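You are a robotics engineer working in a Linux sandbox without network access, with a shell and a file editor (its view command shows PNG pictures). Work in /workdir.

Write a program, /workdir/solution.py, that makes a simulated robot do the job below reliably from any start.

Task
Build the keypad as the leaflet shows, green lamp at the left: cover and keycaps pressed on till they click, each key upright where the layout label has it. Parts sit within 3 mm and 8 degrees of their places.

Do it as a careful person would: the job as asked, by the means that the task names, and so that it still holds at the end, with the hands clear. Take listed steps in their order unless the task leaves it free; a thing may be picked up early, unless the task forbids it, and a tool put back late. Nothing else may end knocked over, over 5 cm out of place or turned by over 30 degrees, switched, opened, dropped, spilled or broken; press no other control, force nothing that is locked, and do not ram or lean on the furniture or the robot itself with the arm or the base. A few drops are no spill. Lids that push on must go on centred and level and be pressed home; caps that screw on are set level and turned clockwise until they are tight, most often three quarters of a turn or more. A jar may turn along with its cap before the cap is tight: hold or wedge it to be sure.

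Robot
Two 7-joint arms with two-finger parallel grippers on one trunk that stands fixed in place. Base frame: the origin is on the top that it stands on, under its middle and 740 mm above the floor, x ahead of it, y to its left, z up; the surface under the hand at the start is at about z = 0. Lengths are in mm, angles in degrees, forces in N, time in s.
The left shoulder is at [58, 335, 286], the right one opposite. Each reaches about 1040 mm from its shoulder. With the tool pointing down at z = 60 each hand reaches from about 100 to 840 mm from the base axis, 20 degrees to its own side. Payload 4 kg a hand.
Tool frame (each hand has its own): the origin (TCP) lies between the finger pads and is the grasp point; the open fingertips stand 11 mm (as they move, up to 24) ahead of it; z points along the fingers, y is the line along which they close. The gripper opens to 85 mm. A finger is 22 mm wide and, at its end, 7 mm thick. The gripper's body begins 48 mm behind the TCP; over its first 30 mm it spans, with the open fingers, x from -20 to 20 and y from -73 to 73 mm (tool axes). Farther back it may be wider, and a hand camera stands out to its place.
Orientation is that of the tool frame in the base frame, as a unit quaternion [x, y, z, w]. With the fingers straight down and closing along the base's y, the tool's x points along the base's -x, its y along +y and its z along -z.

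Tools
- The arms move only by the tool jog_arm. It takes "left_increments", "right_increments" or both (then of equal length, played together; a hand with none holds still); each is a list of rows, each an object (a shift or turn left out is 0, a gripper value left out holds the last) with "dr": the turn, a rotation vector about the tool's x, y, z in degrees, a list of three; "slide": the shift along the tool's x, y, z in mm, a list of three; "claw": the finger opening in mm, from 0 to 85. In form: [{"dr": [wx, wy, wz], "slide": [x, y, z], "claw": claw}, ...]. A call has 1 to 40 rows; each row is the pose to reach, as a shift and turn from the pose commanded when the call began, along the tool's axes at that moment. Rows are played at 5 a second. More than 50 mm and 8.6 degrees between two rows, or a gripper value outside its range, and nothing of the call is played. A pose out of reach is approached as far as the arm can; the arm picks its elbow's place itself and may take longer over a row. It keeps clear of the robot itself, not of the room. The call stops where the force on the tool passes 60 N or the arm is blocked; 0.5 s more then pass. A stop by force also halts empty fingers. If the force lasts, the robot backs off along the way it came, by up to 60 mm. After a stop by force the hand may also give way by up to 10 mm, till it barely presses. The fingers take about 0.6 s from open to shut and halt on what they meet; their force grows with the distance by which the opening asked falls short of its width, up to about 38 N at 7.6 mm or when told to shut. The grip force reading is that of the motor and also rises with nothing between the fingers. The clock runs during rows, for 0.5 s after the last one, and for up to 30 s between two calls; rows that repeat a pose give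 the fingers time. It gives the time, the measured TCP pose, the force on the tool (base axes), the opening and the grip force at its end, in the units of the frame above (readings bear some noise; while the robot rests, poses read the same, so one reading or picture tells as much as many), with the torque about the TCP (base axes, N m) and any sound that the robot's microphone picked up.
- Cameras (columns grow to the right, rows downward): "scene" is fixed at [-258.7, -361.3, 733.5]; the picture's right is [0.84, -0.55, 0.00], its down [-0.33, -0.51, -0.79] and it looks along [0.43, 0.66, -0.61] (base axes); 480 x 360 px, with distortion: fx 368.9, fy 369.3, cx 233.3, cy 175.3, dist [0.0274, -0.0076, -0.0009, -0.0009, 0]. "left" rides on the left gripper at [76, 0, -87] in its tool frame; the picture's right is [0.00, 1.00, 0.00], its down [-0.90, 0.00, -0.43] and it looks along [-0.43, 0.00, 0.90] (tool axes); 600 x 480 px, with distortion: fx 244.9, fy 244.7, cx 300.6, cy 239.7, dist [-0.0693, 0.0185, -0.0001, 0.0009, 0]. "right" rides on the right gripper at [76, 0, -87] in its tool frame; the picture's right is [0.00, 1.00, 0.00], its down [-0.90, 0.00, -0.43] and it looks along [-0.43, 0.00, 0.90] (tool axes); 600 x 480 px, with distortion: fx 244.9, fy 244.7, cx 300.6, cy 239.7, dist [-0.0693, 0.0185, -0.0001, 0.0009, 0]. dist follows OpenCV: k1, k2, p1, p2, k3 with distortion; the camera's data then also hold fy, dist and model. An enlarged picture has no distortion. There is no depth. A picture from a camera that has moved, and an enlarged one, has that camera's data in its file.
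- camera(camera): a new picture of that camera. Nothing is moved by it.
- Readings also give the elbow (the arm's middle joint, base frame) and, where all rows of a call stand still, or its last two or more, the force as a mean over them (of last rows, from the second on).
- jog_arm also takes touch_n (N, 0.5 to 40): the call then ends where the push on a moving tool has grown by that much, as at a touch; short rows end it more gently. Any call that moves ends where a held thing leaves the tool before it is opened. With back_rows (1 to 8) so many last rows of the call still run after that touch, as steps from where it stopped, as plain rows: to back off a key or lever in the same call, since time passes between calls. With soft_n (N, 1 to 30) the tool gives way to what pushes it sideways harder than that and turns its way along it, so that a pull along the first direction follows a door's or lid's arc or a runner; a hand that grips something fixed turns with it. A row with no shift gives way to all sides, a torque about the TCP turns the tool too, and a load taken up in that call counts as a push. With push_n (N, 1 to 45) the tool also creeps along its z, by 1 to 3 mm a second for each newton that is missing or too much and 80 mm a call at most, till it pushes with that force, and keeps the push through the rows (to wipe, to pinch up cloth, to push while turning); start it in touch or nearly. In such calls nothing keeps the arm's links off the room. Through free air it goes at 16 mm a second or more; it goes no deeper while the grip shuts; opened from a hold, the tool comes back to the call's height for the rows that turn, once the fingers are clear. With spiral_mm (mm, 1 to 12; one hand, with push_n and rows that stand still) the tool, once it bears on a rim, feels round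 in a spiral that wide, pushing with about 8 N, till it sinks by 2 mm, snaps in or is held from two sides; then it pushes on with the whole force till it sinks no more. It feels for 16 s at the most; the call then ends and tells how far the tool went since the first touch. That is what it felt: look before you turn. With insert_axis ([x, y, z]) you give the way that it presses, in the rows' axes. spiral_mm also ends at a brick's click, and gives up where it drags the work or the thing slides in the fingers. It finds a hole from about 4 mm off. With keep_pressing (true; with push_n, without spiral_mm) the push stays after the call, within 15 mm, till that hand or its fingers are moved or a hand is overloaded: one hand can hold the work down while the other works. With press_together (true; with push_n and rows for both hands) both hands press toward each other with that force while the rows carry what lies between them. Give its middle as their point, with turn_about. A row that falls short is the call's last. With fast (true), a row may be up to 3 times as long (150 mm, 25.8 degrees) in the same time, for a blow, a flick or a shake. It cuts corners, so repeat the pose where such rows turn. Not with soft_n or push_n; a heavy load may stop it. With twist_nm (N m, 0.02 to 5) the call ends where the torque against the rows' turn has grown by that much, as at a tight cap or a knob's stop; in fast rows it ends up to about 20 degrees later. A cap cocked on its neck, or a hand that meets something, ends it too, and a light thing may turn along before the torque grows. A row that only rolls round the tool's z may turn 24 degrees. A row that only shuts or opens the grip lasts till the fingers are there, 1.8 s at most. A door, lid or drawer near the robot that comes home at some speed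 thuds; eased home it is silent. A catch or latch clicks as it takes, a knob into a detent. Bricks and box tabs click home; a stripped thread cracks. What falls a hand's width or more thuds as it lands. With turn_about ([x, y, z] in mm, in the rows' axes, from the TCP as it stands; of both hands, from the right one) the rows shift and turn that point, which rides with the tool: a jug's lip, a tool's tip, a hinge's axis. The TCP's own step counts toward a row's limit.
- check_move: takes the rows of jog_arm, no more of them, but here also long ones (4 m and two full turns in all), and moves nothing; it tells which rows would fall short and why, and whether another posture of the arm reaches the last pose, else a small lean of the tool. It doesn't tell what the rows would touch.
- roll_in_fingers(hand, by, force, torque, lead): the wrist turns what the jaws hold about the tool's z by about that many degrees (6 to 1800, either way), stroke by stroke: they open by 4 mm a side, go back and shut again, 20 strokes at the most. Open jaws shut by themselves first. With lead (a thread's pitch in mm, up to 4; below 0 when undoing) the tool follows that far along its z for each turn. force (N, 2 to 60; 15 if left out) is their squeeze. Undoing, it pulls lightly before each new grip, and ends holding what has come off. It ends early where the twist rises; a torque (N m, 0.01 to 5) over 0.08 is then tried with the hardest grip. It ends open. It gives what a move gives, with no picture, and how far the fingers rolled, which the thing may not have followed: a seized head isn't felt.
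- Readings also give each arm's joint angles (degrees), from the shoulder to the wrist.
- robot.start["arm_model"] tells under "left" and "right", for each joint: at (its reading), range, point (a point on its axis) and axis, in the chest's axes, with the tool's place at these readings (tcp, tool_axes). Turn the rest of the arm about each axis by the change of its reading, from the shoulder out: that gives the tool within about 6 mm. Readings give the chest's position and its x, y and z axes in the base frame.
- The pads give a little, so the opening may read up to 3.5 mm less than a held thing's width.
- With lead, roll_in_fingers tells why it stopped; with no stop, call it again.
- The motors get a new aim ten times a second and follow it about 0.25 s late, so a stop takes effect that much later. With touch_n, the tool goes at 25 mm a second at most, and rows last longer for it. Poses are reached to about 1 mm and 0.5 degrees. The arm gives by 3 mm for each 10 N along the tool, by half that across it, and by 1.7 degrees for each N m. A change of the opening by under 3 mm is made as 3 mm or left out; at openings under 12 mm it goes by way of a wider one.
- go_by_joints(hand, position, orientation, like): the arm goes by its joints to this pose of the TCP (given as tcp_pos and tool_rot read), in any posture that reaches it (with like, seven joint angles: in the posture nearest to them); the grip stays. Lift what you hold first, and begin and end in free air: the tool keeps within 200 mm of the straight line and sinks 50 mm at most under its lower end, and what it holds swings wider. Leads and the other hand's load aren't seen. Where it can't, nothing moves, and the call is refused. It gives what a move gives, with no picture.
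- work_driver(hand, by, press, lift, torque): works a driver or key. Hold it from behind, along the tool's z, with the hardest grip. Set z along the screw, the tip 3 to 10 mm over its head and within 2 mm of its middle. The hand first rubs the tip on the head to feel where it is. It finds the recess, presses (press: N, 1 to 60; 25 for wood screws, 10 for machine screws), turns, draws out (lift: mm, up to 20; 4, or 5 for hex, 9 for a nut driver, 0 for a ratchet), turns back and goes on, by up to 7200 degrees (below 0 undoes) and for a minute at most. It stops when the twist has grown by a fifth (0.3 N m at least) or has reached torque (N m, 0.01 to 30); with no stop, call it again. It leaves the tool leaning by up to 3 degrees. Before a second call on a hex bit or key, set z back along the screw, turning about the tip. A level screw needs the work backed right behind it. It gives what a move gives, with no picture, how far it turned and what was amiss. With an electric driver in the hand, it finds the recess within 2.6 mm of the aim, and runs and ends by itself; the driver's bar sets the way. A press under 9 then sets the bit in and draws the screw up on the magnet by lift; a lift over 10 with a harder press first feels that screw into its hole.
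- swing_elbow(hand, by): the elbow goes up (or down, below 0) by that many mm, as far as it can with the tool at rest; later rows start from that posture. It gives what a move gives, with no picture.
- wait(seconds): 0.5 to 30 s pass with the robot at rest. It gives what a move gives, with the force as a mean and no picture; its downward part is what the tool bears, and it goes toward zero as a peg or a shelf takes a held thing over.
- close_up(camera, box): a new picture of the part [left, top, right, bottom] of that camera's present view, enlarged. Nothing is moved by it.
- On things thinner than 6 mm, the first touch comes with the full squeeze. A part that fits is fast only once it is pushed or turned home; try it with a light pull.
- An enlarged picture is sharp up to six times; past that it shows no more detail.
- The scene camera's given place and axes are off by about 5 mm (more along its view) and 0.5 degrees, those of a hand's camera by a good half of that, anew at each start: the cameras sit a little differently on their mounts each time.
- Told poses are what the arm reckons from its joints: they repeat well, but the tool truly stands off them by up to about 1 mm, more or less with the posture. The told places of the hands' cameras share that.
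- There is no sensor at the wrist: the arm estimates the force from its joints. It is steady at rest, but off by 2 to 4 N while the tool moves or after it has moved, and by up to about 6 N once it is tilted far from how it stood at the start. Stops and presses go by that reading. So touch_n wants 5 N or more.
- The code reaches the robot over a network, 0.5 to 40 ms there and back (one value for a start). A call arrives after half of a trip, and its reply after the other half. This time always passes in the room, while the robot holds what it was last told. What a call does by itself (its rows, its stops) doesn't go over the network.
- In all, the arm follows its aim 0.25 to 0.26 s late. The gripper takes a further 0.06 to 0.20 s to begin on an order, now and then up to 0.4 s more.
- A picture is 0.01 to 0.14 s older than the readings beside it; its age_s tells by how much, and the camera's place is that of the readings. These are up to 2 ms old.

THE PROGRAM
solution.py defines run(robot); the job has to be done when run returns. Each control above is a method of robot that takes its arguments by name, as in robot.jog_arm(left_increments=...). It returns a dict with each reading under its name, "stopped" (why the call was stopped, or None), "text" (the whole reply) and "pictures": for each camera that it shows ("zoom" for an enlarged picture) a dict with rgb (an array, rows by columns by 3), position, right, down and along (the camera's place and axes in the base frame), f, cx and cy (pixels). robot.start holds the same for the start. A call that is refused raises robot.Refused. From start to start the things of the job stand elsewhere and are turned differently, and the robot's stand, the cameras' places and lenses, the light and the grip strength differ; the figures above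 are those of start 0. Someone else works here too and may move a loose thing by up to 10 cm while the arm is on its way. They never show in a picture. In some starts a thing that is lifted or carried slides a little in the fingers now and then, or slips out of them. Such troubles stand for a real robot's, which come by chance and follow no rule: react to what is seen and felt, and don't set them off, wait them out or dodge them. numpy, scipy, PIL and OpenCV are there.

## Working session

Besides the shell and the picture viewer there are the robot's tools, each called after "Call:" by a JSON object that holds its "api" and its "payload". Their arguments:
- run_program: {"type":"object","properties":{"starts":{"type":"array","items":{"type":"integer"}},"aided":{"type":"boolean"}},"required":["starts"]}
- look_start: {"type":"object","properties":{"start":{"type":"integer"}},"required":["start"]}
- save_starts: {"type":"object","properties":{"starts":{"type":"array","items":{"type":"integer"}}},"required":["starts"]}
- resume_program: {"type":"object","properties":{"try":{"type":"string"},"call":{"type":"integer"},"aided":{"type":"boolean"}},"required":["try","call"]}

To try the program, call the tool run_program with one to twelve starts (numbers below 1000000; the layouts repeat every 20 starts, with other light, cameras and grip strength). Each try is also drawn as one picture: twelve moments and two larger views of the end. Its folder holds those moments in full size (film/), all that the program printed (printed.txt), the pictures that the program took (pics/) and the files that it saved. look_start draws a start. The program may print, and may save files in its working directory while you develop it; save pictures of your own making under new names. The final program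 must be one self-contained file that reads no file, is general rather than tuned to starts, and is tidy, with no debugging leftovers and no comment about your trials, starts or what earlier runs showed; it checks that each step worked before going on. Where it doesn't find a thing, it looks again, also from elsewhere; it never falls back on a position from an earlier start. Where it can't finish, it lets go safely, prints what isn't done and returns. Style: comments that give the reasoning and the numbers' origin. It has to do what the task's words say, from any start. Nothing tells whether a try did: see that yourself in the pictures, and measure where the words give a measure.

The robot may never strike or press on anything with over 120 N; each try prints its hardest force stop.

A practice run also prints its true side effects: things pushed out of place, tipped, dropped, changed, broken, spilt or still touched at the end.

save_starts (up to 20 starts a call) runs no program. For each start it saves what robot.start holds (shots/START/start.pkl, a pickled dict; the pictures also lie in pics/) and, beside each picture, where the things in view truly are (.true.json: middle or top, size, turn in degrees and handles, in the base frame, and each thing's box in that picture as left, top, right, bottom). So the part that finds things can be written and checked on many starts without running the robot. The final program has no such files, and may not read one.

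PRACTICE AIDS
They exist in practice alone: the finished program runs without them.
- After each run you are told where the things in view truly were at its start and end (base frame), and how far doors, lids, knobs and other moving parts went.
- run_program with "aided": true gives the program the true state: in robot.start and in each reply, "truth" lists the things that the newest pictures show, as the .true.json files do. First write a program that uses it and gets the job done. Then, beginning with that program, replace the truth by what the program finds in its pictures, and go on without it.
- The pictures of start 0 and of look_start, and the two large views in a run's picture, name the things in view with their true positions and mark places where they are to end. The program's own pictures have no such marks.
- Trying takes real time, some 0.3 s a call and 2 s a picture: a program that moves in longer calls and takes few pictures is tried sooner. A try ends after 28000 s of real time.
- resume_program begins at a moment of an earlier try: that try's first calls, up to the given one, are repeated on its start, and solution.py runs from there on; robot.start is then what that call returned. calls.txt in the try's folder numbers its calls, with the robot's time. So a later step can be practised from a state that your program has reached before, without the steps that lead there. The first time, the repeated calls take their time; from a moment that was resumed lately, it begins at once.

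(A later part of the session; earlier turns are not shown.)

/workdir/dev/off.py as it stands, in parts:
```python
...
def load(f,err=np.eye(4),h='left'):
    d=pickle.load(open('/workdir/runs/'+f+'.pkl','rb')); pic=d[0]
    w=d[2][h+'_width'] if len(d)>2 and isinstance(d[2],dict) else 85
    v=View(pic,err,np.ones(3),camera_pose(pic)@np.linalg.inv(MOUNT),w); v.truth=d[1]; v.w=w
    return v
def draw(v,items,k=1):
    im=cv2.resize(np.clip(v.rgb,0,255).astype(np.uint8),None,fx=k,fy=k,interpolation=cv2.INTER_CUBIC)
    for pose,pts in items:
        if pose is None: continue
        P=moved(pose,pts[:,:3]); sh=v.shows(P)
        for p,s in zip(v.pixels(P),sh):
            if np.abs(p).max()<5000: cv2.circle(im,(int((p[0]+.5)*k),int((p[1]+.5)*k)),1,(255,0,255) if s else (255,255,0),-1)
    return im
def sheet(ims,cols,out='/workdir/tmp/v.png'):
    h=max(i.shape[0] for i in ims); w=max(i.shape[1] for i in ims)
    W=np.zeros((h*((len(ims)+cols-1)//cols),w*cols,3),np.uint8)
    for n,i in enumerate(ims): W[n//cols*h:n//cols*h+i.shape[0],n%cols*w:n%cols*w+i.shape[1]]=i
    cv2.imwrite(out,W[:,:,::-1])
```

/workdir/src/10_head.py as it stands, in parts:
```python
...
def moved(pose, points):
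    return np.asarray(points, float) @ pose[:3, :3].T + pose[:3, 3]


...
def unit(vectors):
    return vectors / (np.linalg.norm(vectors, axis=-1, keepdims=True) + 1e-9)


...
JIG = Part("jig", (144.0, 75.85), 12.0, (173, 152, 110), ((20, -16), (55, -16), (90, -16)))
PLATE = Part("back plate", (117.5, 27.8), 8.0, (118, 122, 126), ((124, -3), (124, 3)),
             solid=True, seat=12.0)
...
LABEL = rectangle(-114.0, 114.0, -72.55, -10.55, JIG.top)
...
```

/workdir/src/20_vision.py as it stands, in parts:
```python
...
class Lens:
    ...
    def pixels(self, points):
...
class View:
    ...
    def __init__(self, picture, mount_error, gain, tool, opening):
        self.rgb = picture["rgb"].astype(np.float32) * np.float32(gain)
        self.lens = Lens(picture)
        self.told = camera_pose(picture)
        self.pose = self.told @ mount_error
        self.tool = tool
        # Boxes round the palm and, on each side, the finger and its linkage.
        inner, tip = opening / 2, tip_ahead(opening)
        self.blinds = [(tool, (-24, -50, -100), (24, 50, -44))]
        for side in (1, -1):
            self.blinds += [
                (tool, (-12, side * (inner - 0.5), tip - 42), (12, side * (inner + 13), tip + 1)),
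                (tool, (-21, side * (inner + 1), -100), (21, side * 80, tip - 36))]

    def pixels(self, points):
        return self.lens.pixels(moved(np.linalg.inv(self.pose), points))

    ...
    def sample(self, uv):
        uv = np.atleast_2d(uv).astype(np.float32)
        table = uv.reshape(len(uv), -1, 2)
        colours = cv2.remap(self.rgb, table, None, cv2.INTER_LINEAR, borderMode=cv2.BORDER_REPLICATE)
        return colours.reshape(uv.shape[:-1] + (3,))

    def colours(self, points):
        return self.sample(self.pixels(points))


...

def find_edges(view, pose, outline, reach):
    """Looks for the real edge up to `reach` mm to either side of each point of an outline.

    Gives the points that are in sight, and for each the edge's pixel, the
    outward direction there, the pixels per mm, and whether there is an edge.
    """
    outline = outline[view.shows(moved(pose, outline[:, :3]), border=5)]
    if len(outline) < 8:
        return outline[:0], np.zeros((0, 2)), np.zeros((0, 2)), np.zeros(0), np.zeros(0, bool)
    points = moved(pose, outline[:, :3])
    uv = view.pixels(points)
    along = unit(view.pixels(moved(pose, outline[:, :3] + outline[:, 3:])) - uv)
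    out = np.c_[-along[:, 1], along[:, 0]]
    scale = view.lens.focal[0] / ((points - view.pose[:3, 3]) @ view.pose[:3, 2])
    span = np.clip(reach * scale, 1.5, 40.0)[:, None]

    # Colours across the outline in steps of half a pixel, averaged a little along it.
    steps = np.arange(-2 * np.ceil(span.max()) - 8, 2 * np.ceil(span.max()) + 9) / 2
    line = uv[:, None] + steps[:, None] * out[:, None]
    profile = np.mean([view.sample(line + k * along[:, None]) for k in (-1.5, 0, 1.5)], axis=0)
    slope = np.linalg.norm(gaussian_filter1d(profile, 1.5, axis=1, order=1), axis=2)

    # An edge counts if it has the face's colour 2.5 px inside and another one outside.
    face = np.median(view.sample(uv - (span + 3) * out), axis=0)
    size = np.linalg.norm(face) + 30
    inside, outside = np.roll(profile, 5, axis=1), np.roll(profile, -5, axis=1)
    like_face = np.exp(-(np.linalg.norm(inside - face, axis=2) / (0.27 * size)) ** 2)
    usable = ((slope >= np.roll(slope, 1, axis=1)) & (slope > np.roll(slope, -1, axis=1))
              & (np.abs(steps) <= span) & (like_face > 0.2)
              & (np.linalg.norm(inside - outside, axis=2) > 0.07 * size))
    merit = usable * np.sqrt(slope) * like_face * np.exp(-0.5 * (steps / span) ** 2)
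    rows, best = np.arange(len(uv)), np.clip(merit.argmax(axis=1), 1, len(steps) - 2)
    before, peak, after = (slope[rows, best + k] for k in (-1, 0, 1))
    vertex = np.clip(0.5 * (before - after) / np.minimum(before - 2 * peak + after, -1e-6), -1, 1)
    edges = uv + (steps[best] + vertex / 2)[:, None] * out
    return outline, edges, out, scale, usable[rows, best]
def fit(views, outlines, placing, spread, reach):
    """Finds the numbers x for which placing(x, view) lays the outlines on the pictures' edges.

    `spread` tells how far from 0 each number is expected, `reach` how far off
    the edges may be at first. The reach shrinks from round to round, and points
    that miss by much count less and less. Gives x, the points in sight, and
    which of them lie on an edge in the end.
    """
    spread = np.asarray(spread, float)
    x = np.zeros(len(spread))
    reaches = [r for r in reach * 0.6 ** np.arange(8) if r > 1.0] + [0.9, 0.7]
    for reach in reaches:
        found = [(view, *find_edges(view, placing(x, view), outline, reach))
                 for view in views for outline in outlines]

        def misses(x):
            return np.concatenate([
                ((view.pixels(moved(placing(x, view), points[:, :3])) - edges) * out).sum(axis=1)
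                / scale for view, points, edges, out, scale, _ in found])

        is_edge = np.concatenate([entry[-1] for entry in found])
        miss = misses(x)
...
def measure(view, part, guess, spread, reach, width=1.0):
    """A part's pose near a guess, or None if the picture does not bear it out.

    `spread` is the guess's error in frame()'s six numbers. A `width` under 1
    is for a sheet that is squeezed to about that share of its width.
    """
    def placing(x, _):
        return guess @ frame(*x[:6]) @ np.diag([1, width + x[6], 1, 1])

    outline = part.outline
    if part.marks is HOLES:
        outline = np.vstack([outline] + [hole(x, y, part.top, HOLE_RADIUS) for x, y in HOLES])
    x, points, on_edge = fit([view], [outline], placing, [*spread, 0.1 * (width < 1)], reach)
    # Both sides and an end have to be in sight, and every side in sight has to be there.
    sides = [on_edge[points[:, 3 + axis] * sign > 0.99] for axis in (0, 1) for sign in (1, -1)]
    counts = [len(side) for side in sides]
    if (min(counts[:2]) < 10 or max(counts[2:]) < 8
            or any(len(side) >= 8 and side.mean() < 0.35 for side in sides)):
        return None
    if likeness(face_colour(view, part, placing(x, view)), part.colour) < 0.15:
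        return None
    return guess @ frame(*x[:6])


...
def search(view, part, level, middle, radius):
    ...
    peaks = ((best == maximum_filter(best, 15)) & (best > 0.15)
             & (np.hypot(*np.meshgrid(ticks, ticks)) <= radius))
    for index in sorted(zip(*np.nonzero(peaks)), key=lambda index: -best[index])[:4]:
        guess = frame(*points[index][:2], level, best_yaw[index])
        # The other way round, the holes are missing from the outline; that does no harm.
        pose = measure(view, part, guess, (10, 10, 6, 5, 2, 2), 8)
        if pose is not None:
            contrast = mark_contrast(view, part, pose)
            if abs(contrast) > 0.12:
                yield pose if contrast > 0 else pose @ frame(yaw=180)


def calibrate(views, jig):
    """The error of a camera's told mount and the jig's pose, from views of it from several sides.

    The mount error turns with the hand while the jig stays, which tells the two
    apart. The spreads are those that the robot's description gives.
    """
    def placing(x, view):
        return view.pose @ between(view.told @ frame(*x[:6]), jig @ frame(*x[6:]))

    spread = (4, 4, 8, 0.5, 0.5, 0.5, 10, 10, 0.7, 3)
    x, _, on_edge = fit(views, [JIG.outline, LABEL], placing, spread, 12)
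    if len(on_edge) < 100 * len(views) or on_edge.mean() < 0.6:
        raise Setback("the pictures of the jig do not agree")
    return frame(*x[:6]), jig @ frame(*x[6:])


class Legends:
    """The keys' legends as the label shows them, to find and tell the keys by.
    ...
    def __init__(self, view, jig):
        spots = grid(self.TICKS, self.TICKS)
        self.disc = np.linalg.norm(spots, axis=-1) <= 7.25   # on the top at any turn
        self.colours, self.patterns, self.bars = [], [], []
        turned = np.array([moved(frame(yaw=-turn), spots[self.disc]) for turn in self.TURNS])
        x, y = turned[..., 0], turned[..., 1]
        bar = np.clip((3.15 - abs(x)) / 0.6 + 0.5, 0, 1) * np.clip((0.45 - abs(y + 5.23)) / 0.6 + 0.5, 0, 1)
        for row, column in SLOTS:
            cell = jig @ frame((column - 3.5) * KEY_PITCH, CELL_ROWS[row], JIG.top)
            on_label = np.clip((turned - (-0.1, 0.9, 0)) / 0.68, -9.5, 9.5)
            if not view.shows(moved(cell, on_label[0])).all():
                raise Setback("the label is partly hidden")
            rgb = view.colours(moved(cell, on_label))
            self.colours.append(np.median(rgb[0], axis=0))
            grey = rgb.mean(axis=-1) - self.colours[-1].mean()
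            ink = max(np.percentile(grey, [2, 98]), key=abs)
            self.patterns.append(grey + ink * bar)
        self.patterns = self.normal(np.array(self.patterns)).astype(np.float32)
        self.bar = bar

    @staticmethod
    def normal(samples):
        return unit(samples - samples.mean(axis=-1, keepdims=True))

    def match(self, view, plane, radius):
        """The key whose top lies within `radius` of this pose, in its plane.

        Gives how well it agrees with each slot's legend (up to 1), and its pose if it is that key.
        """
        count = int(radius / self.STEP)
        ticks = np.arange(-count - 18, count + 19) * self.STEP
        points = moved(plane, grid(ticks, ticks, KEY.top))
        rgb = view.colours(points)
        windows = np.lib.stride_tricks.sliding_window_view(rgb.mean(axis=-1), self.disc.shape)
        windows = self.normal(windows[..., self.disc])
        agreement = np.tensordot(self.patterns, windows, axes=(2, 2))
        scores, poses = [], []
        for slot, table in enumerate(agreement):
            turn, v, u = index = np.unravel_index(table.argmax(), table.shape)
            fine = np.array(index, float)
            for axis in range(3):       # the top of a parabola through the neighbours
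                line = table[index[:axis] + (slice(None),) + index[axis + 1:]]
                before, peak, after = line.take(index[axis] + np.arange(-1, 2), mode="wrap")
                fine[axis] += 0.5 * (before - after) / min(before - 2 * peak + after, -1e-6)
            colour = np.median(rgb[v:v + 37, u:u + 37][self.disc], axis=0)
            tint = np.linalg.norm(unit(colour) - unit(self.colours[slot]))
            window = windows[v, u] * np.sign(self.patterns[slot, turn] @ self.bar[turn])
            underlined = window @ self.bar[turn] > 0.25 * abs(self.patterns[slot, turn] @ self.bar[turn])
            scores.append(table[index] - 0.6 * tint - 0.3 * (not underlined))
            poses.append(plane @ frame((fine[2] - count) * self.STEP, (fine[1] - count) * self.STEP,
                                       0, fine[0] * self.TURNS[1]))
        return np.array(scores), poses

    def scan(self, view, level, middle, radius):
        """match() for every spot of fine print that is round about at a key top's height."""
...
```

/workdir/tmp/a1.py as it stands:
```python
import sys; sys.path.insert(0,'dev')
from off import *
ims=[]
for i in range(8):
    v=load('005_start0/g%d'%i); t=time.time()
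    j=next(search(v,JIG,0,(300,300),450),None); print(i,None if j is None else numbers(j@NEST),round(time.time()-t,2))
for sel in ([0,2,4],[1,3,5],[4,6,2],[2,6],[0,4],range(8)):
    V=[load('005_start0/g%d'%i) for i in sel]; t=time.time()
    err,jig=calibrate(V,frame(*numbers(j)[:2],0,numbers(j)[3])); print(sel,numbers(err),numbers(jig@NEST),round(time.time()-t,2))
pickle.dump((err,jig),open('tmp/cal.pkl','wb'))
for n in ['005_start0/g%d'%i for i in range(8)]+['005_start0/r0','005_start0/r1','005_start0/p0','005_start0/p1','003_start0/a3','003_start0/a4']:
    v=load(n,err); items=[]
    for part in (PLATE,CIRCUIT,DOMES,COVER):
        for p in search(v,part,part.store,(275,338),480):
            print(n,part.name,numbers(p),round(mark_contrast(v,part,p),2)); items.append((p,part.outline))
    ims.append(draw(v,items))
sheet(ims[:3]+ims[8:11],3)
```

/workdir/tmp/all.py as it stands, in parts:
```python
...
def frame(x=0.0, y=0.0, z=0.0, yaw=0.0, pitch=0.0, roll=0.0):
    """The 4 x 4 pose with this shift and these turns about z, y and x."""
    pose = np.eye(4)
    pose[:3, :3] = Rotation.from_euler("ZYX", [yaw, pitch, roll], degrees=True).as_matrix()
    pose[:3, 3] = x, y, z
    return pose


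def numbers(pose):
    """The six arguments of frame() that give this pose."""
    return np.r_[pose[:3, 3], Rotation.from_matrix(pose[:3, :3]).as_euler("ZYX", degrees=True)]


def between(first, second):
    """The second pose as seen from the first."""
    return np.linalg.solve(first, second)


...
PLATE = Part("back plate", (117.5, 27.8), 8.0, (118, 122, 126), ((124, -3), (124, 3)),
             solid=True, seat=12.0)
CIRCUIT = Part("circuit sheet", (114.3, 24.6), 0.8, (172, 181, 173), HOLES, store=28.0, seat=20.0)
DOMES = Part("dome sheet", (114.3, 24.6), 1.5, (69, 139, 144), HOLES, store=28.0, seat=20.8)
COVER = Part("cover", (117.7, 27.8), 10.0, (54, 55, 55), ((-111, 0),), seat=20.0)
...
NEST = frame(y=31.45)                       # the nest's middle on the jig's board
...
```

```bash
cd /workdir && cat > tmp/a3.py <<'E'
import sys; sys.path.insert(0,'dev')
from off import *
err,jig=pickle.load(open('tmp/cal.pkl','rb')); nest=jig@NEST
ims=[]
rng=np.random.default_rng(0)
def tr(v,part): return [(t['centre'],t['yaw'],t['tilt'],t['foot_top_z']) for t in v.truth if part.name.split()[0] in t['name']]
for n,part,z,wd in [('010_start0/plate3',PLATE,24,1),('010_start0/plate4',PLATE,12,1),('010_start0/plate5',PLATE,12,1),('010_start0/circ3',CIRCUIT,36,1),('010_start0/circ4',CIRCUIT,24,1),('010_start0/circ5',CIRCUIT,20,1),
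   ('018_start0/a',DOMES,29,.52),('018_start0/b',DOMES,21,1),('018_start0/c',DOMES,21,1),('017_start0/a',DOMES,29,.52),('017_start0/b',DOMES,23,1),('017_start0/c',DOMES,23,1),('017_start0/d',DOMES,23,1),('019_start0/c',COVER,34,1),('019_start0/d',COVER,21,1),('019_start0/e',COVER,21,1)]:
    v=load(n,err); print(n,v.w,tr(v,part))
    res=[]
    for k in range(8):
        d=rng.normal(size=6)*[2.5,1,1.5,.7,1,1]*(k>0)
        p=measure(v,part,nest@frame(z=z)@frame(*d),(5,3,4,2,4,4),6,wd)
        res.append(numbers(between(nest,p)) if p is not None else np.full(6,np.nan))
        if k==0: ims.append(draw(v,[(None if p is None else p@np.diag([1,wd,1,1]),part.outline)]))
    res=np.array(res); print('     ',np.nanmedian(res,0),'range',np.nanmax(res,0)-np.nanmin(res,0),'fail',np.isnan(res[:,0]).sum())
sheet([ims[i] for i in (0,3,6,8,11,13)],3)
v=load('005_start0/g5',err); t=time.time(); L=Legends(load('002_start0/a1',err),jig); print(time.time()-t,np.array(L.colours).round())
names='1 2 3 4 5 F1 CLR ESC 6 7 8 9 0 F2 DEL OK'.split()
for n in ('t1','t0','s1','s3'):
    v=load('008_start0/'+n,err); t=time.time()
    c=L.scan(v,4,(300,5),200); T=np.array([x[0] for x in c]); r,k=linear_sum_assignment(-T.T); print(n,len(c),round(time.time()-t,2))
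    for a,b in zip(r,k): 
        o=np.sort(T[b])[::-1]; oth=np.delete(T[:,a],b).max()
        print('   ',names[a],'%.2f next legend %.2f next spot %.2f'%(T[b,a],o[1] if o[0]==T[b,a] else o[0],oth),numbers(c[b][1][a])[[0,1,3]])
E
python3 tmp/a3.py 2>&1 | grep -v Warn
```

```text
  res=np.array(res); print('     ',np.nanmedian(res,0),'range',np.nanmax(res,0)-np.nanmin(res,0),'fail',np.isnan(res[:,0]).sum())
010_start0/plate3 56.0 [([276.0, 333.0, 31.0], -90.0, 0, [23.0, 39.0])]
      [ 2.75  0.1  22.42  0.09 -0.42  0.16] range [9.96 0.03 0.17 0.04 0.13 0.78] fail 0
010_start0/plate4 56.0 [([275.0, 332.0, 21.0], -90.0, 1, [12.0, 30.0])]
      [ 0.36 -0.29 12.81  0.13  0.35  1.79] range [4.28 0.19 0.13 0.03 0.07 3.05] fail 0
010_start0/plate5 64.1 [([276.0, 332.0, 19.0], -90.0, 0, [12.0, 27.0])]
      [-0.85  0.18 10.97  0.02  0.42  0.2 ] range [0.19 0.02 0.33 0.02 0.11 0.15] fail 0
010_start0/circ3 48.8 [([275.0, 337.0, 36.0], -90.0, 0, [36.0, 37.0])]
      [ 0.47 -0.02 36.03  0.09  0.14  0.3 ] range [0.07 0.08 0.04 0.01 0.03 0.49] fail 0
010_start0/circ4 48.8 [([275.0, 337.0, 25.0], -90.0, 0, [24.0, 25.0])]
      [ 0.2  -0.4  24.08  0.11  0.13  0.6 ] range [0.06 0.11 0.05 0.02 0.03 0.79] fail 0
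010_start0/circ5 58.0 [([275.0, 337.0, 20.0], -90.0, 0, [20.0, 21.0])]
      [-0.37  0.09 20.68  0.15  1.3  -0.47] range [0.28 0.17 0.91 0.06 1.02 2.43] fail 2
018_start0/a 25.2 [([275.0, 337.0, 32.0], -90.0, 0, [28.0, 35.0])]
      [ 1.06 -0.01 29.6   0.35  0.26  0.29] range [0.64 0.01 0.75 0.01 0.22 0.78] fail 0
018_start0/b 61.9 [([276.0, 337.0, 24.0], -90.0, 0, [21.0, 26.0])]
      [-0.14  1.18 20.26 -0.21  0.48  0.05] range [0.09 0.05 0.04 0.02 0.01 0.29] fail 0
018_start0/c 61.9 [([276.0, 337.0, 24.0], -90.0, 0, [21.0, 26.0])]
      [-0.34  1.23 20.35 -0.15  0.3  -0.16] range [0.94 0.74 3.1  0.7  3.01 0.95] fail 0
017_start0/a 0.0 [([272.0, 339.0, 27.0], -90.0, 8, [21.0, 34.0])]
      [nan nan nan nan nan nan] range [nan nan nan nan nan nan] fail 8
017_start0/b 0.0 [([272.0, 339.0, 27.0], -90.0, 8, [21.0, 34.0])]
      [nan nan nan nan nan nan] range [nan nan nan nan nan nan] fail 8
017_start0/c 0.0 [([272.0, 339.0, 27.0], -90.0, 7, [21.0, 33.0])]
      [nan nan nan nan nan nan] range [nan nan nan nan nan nan] fail 8
017_start0/d 0.0 [([272.0, 339.0, 27.0], -90.0, 7, [21.0, 33.0])]
      [nan nan nan nan nan nan] range [nan nan nan nan nan nan] fail 8
019_start0/c 56.0 [([275.0, 337.0, 42.0], -90.0, 0, [33.0, 51.0])]
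      [ 0.37 -0.1  33.73 -0.06  0.34 -0.05] range [4.01 0.04 0.04 0.01 0.02 0.98] fail 1
019_start0/d 56.0 [([275.0, 337.0, 29.0], -90.0, 0, [21.0, 37.0])]
      [ 4.23 -0.66 21.05 -0.07  0.12  0.09] range [0.04 0.05 0.04 0.02 0.01 0.87] fail 1
019_start0/e 64.4 [([275.0, 337.0, 29.0], -90.0, 0, [21.0, 37.0])]
      [ 4.27 -0.64 21.04 -0.09  0.09 -0.03] range [0.05 0.06 0.04 0.02 0.03 1.41] fail 0
0.12983250617980957 [[168. 167. 158.]
 [164. 163. 154.]
 [156. 155. 147.]
 [156. 155. 146.]
 [160. 159. 150.]
 [ 48.  77. 132.]
 [176. 145.  42.]
 [157.  58.  53.]
 [175. 174. 165.]
 [167. 166. 157.]
 [154. 154. 145.]
 [149. 149. 140.]
 [153. 153. 144.]
 [ 51.  79. 133.]
 [178. 103.  45.]
 [ 61. 128.  75.]]
t1 46 0.54
    1 0.94 next legend 0.68 next spot 0.70 [262.51 -64.01 -98.41]
    2 0.96 next legend 0.76 next spot 0.78 [215.53 -58.46 -93.11]
    3 0.97 next legend 0.86 next spot 0.85 [312.96 -70.14 -94.9 ]
    4 0.96 next legend 0.62 next spot 0.62 [ 228.78   44.07 -101.04]
    5 0.98 next legend 0.87 next spot 0.86 [360.4  -78.84 -95.96]
    F1 0.92 next legend 0.79 next spot 0.74 [325.86  26.88 -92.69]
    CLR 0.84 next legend 0.54 next spot 0.51 [318.1  -22.44 -95.98]
    ESC 0.85 next legend 0.27 next spot 0.21 [221.39  -5.27 -98.41]
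    6 0.97 next legend 0.87 next spot 0.87 [284.27  85.96 -94.47]
    7 0.97 next legend 0.72 next spot 0.58 [382.41  71.49 -94.92]
    8 0.96 next legend 0.86 next spot 0.87 [ 271.87  -14.09 -103.07]
    9 0.98 next legend 0.88 next spot 0.87 [236.61  92.24 -97.76]
    0 0.97 next legend 0.87 next spot 0.88 [ 375.52   21.3  -105.97]
    F2 0.86 next legend 0.74 next spot 0.79 [275.75  33.92 -94.61]
    DEL 0.80 next legend 0.51 next spot 0.54 [ 371.23  -27.92 -100.65]
    OK 0.94 next legend 0.19 next spot 0.27 [ 334.14   75.81 -101.97]
t0 70 0.8
    1 0.88 next legend 0.67 next spot 0.71 [262.56 -63.97 -96.65]
    2 0.86 next legend 0.71 next spot 0.75 [215.58 -58.51 -92.58]
    3 0.92 next legend 0.83 next spot 0.80 [312.94 -70.07 -95.93]
    4 0.88 next legend 0.61 next spot 0.70 [ 228.92   44.12 -101.63]
    5 0.92 next legend 0.85 next spot 0.81 [360.38 -78.79 -95.58]
    F1 0.76 next legend 0.66 next spot 0.35 [325.83  26.93 -91.83]
    CLR 0.78 next legend 0.53 next spot 0.55 [317.91 -22.35 -95.46]
    ESC 0.67 next legend 0.34 next spot 0.29 [221.48  -5.11 -98.42]
    6 0.91 next legend 0.85 next spot 0.85 [284.35  85.93 -95.8 ]
    7 0.93 next legend 0.73 next spot 0.63 [382.34  71.49 -95.2 ]
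    8 0.90 next legend 0.85 next spot 0.85 [ 271.88  -14.02 -101.38]
    9 0.87 next legend 0.80 next spot 0.84 [236.72  92.32 -98.6 ]
    0 0.93 next legend 0.84 next spot 0.81 [ 375.4    21.21 -104.86]
    F2 0.41 next legend 0.34 next spot 0.66 [275.69  34.08 -94.36]
    DEL 0.80 next legend 0.55 next spot 0.53 [ 371.3   -27.88 -100.51]
    OK 0.81 next legend 0.29 next spot 0.34 [ 334.09   75.85 -101.37]
s1 7 0.11
    1 0.87 next legend 0.64 next spot 0.42 [ 262.82  -63.86 -100.62]
    4 0.40 next legend 0.42 next spot 0.60 [252.14  38.03 165.97]
    F1 0.87 next legend 0.70 next spot -0.00 [325.86  26.54 -92.54]
    CLR 0.83 next legend 0.49 next spot 0.14 [317.95 -22.69 -95.6 ]
    7 0.18 next legend 0.15 next spot 0.59 [ 238.78  -51.64 -156.78]
    8 0.57 next legend 0.48 next spot 0.53 [ 271.96  -14.35 -101.52]
    9 -0.00 next legend -0.01 next spot 0.55 [ 286.96   39.79 -165.27]
s3 6 0.1
    5 0.04 next legend 0.03 next spot 0.79 [235.01  -6.55  49.46]
    F1 0.87 next legend 0.72 next spot 0.70 [325.68  26.88 -92.47]
    CLR 0.72 next legend 0.47 next spot -0.12 [317.72 -22.54 -95.89]
    7 0.52 next legend 0.39 next spot 0.47 [232.62  42.22  97.59]
    8 0.95 next legend 0.86 next spot 0.09 [ 271.77  -14.22 -102.51]
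    F2 0.84 next legend 0.70 next spot 0.72 [275.62  33.95 -93.66]
```

View /workdir/tmp/v.png

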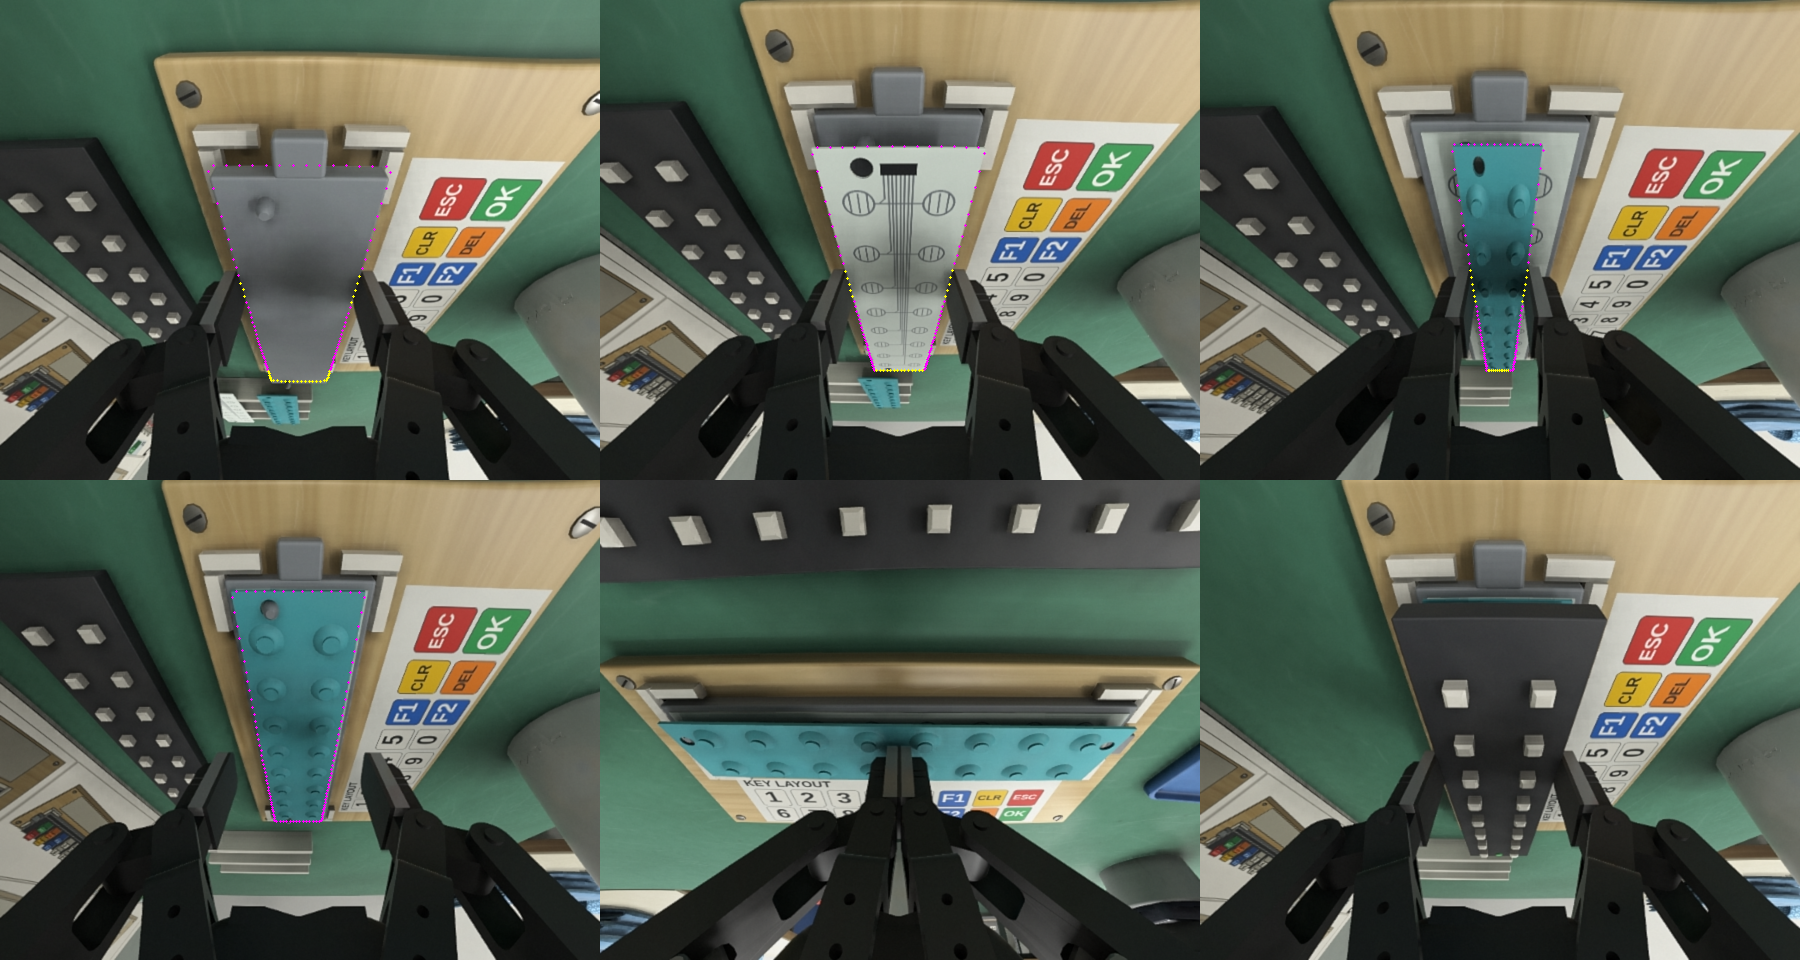

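```bash
cd /workdir && python3 - <<'E'
s=open('src/20_vision.py').read()
s=s.replace("(tool, (-24, -50, -100), (24, 50, -44))","(tool, (-24, -50, -100), (22, 50, -57))")
s=s.replace('''    span = np.clip(reach * scale, 1.5, 40.0)[:, None]
''','''    span = np.clip(reach * scale, 1.5, 40.0)[:, None]
    foot = view.pixels(moved(pose, outline[:, :3] - (0, 0, depth)))
    flank = np.clip(((foot - uv) * out).sum(axis=1), 0, None)[:, None, None]
''')
s=s.replace("def find_edges(view, pose, outline, reach):","def find_edges(view, pose, outline, depth, reach):")
s=s.replace('''    usable = ((slope''','''    # Where the part's flank (`depth` high) is in sight, its foot is an edge too,
    # but one with a change of shade a flank's width further in.
    shade = np.linalg.norm(view.sample(line - (flank + 2.5) * out[:, None])
                           - view.sample(line - 2.5 * out[:, None]), axis=2)
    like_face *= np.exp(-(shade / (0.12 * size)) ** 2)
    usable = ((slope''')
s=s.replace('''    `spread` tells how far from 0 each''','''    `outlines` are pairs of an outline and the height of the flank under it.
    `spread` tells how far from 0 each''')
s=s.replace('''find_edges(view, placing(x, view), outline, reach))
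                 for view in views for outline in outlines]''','''find_edges(view, placing(x, view), outline, depth, reach))
                 for view in views for outline, depth in outlines]''')
s=s.replace("fit([view], [outline], placing, [*spread, 0.1 * (width < 1)], reach)","fit([view], [(outline, part.top)], placing,\n                             [*spread, 0.1 * (width < 1)], reach)")
s=s.replace("[JIG.outline, LABEL]","[(JIG.outline, JIG.top), (LABEL, 0)]")
s=s.replace("abs(contrast) > 0.12","abs(contrast) > 0.25")
s=s.replace('''    @staticmethod
    def normal(samples):
        return unit(samples - samples.mean(axis=-1, keepdims=True))
''','''    def normal(self, samples):
        """The samples without their mean and the gentle shading that gloss lays over them."""
        return unit(samples - samples @ self.shading @ self.shading.T)

    @staticmethod
    def tint(colour):
        """The colour's hue, near 0 for white; gloss adds only white, so it stays."""
        hue = colour - colour.mean()
        return hue / (np.linalg.norm(hue) + 25)
''')
s=s.replace('''        self.colours, self.patterns, self.bars = [], [], []
''','''        x, y, _ = spots[self.disc].T
        self.shading = np.linalg.qr(np.c_[x ** 0, x, y].astype(np.float32))[0]
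        self.colours, self.patterns = [], []
''')
s=s.replace("np.linalg.norm(unit(colour) - unit(self.colours[slot]))","np.linalg.norm(self.tint(colour) - self.tint(self.colours[slot]))")
s=s.replace("0.6 * tint","0.25 * tint")
open('src/20_vision.py','w').write(s)
s=open('src/10_head.py').read()
s=s.replace('(117.5, 27.8), 8.0','(117.5, 27.8), 7.3')
open('src/10_head.py','w').write(s)
s=open('tmp/a3.py').read()
s=s.replace("('017_start0/a',DOMES,29,.52)","('017_start0/a',DOMES,23,1)")
s=s.replace("sheet([ims[i] for i in (0,3,6,8,11,13)],3)","sheet([ims[i] for i in (0,5,11,13)]+[draw(load('008_start0/'+n),[]) for n in ('s1','s3')],3)")
s=s.replace(",np.array(L.colours).round()","").replace("('t1','t0','s1','s3')","('t0','s1')")
open('tmp/a3.py','w').write(s)
E
python3 tmp/a1.py | sed -n '9,14p;/cover/p'; python3 tmp/a3.py 2>&1 | grep -v Warn
```

```text
[0, 2, 4] [ 0.52 -0.43  8.49  0.09  0.14 -0.23] [274.94 337.52  -0.01 -90.26   0.     0.  ] 0.1
[1, 3, 5] [ 0.48 -0.23  8.13  0.02  0.15 -0.19] [274.73 337.79   0.15 -90.21   0.     0.  ] 0.1
[4, 6, 2] [ 0.17 -0.11  8.55  0.02  0.23 -0.12] [275.05 337.58  -0.08 -90.18   0.     0.  ] 0.09
[2, 6] [ 0.07 -3.18  7.72  0.01  0.26 -0.11] [275.07 334.39   0.09 -90.15   0.     0.  ] 0.07
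[0, 4] [ 0.89 -0.77  8.3  -0.01  0.1  -0.31] [274.98 337.53   0.07 -90.19   0.     0.  ] 0.07
range(0, 8) [ 0.43 -0.17  8.93 -0.08  0.21 -0.12] [274.93 337.64  -0.36 -90.08   0.     0.  ] 0.28
005_start0/g0 cover [383.43 339.4   -0.22 -88.81  -0.55  -1.07] 0.98
005_start0/g1 cover [383.62 338.87  -0.18 -88.58   0.26   0.74] 0.94
005_start0/g2 cover [382.32 338.28   0.82 -88.62   0.84   2.13] 0.96
005_start0/g3 cover [381.23 338.15   2.53 -88.49   1.92   0.94] 0.93
005_start0/g4 cover [383.32 338.27  -0.42 -88.65   0.6   -0.01] 0.94
005_start0/g5 cover [383.19 338.79  -0.39 -88.75  -0.    -1.37] 0.94
005_start0/g6 cover [383.55 338.82   0.12 -88.78   0.19  -0.24] 0.97
005_start0/g7 cover [383.75 338.63  -1.12 -88.77   0.64  -0.11] 0.97
005_start0/r1 cover [382.99 335.72  -3.45 -88.85  -0.38   0.05] 0.9
  res=np.array(res); print('     ',np.nanmedian(res,0),'range',np.nanmax(res,0)-np.nanmin(res,0),'fail',np.isnan(res[:,0]).sum())
010_start0/plate3 56.0 [([276.0, 333.0, 31.0], -90.0, 0, [23.0, 39.0])]
      [-1.46  0.12 23.43  0.08  0.01  0.03] range [0.2  0.01 0.14 0.02 0.05 0.1 ] fail 0
010_start0/plate4 56.0 [([275.0, 332.0, 21.0], -90.0, 1, [12.0, 30.0])]
      [-0.77 -0.13 14.25  0.06  1.04  0.01] range [0.14 0.09 0.11 0.06 0.03 0.23] fail 0
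010_start0/plate5 64.1 [([276.0, 332.0, 19.0], -90.0, 0, [12.0, 27.0])]
      [-0.86  0.19 11.63  0.02  0.43  0.2 ] range [0.19 0.02 0.35 0.03 0.12 0.15] fail 0
010_start0/circ3 48.8 [([275.0, 337.0, 36.0], -90.0, 0, [36.0, 37.0])]
      [ 0.46 -0.02 36.05  0.09  0.16  0.37] range [0.05 0.03 0.04 0.01 0.01 0.17] fail 0
010_start0/circ4 48.8 [([275.0, 337.0, 25.0], -90.0, 0, [24.0, 25.0])]
      [ 0.2  -0.37 24.08  0.12  0.13  0.46] range [0.05 0.05 0.04 0.01 0.01 0.36] fail 0
010_start0/circ5 58.0 [([275.0, 337.0, 20.0], -90.0, 0, [20.0, 21.0])]
      [-0.37  0.1  20.68  0.16  1.3  -0.49] range [0.28 0.17 0.91 0.06 1.02 2.42] fail 2
018_start0/a 25.2 [([275.0, 337.0, 32.0], -90.0, 0, [28.0, 35.0])]
      [ 0.27  0.   29.33  0.36  0.31  0.07] range [0.65 0.02 0.7  0.01 0.26 0.38] fail 0
018_start0/b 61.9 [([276.0, 337.0, 24.0], -90.0, 0, [21.0, 26.0])]
      [-0.73  1.18 20.21 -0.2   0.43 -0.01] range [0.03 0.04 0.03 0.02 0.01 0.26] fail 0
018_start0/c 61.9 [([276.0, 337.0, 24.0], -90.0, 0, [21.0, 26.0])]
      [-0.34  1.24 20.36 -0.15  0.3  -0.07] range [0.98 0.74 3.07 0.73 2.99 0.74] fail 0
017_start0/a 0.0 [([272.0, 339.0, 27.0], -90.0, 8, [21.0, 34.0])]
      [nan nan nan nan nan nan] range [nan nan nan nan nan nan] fail 8
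017_start0/b 0.0 [([272.0, 339.0, 27.0], -90.0, 8, [21.0, 34.0])]
      [nan nan nan nan nan nan] range [nan nan nan nan nan nan] fail 8
017_start0/c 0.0 [([272.0, 339.0, 27.0], -90.0, 7, [21.0, 33.0])]
      [nan nan nan nan nan nan] range [nan nan nan nan nan nan] fail 8
017_start0/d 0.0 [([272.0, 339.0, 27.0], -90.0, 7, [21.0, 33.0])]
      [nan nan nan nan nan nan] range [nan nan nan nan nan nan] fail 8
019_start0/c 56.0 [([275.0, 337.0, 42.0], -90.0, 0, [33.0, 51.0])]
      [ 0.34 -0.1  33.76 -0.06  0.36  0.13] range [0.07 0.04 0.04 0.01 0.03 0.76] fail 0
019_start0/d 56.0 [([275.0, 337.0, 29.0], -90.0, 0, [21.0, 37.0])]
      [ 0.63 -0.65 21.12 -0.07  0.17 -0.09] range [0.07 0.05 0.03 0.01 0.02 0.67] fail 0
019_start0/e 64.4 [([275.0, 337.0, 29.0], -90.0, 0, [21.0, 37.0])]
      [ 0.64 -0.63 21.1  -0.09  0.14 -0.13] range [0.05 0.04 0.06 0.01 0.03 0.9 ] fail 0
0.1155710220336914
t0 70 0.79
    1 0.88 next legend 0.67 next spot 0.71 [262.56 -63.98 -96.71]
    2 0.84 next legend 0.69 next spot 0.75 [215.58 -58.53 -92.65]
    3 0.92 next legend 0.83 next spot 0.79 [312.93 -70.08 -96.01]
    4 0.87 next legend 0.60 next spot 0.68 [ 228.91   44.12 -101.6 ]
    5 0.92 next legend 0.84 next spot 0.80 [360.37 -78.79 -95.55]
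    F1 0.85 next legend 0.72 next spot 0.73 [325.82  26.91 -91.97]
    CLR 0.80 next legend 0.56 next spot 0.57 [317.91 -22.34 -95.41]
    ESC 0.77 next legend 0.35 next spot 0.53 [221.47  -5.13 -98.52]
    6 0.89 next legend 0.84 next spot 0.84 [284.35  85.92 -95.8 ]
    7 0.92 next legend 0.72 next spot 0.66 [382.34  71.49 -95.29]
    8 0.90 next legend 0.84 next spot 0.84 [ 271.87  -14.03 -101.44]
    9 0.88 next legend 0.80 next spot 0.83 [236.7   92.32 -98.53]
    0 0.93 next legend 0.83 next spot 0.80 [ 375.37   21.21 -104.8 ]
    F2 0.79 next legend 0.73 next spot 0.72 [275.66  34.07 -94.46]
    DEL 0.80 next legend 0.57 next spot 0.56 [ 371.3   -27.86 -100.41]
    OK 0.86 next legend 0.35 next spot 0.40 [ 334.08   75.83 -101.44]
s1 7 0.11
    1 0.87 next legend 0.64 next spot 0.39 [ 262.82  -63.86 -100.57]
    4 0.39 next legend 0.39 next spot 0.60 [286.49  33.73 173.13]
    F1 0.90 next legend 0.73 next spot 0.17 [325.87  26.54 -92.53]
    CLR 0.84 next legend 0.53 next spot 0.26 [317.95 -22.68 -95.56]
    6 0.45 next legend 0.48 next spot 0.48 [ 237.12  -48.64 -143.28]
    8 0.45 next legend 0.43 next spot 0.59 [ 249.4    43.66 -128.16]
    9 0.77 next legend 0.63 next spot 0.56 [275.44 -14.87  78.64]
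```

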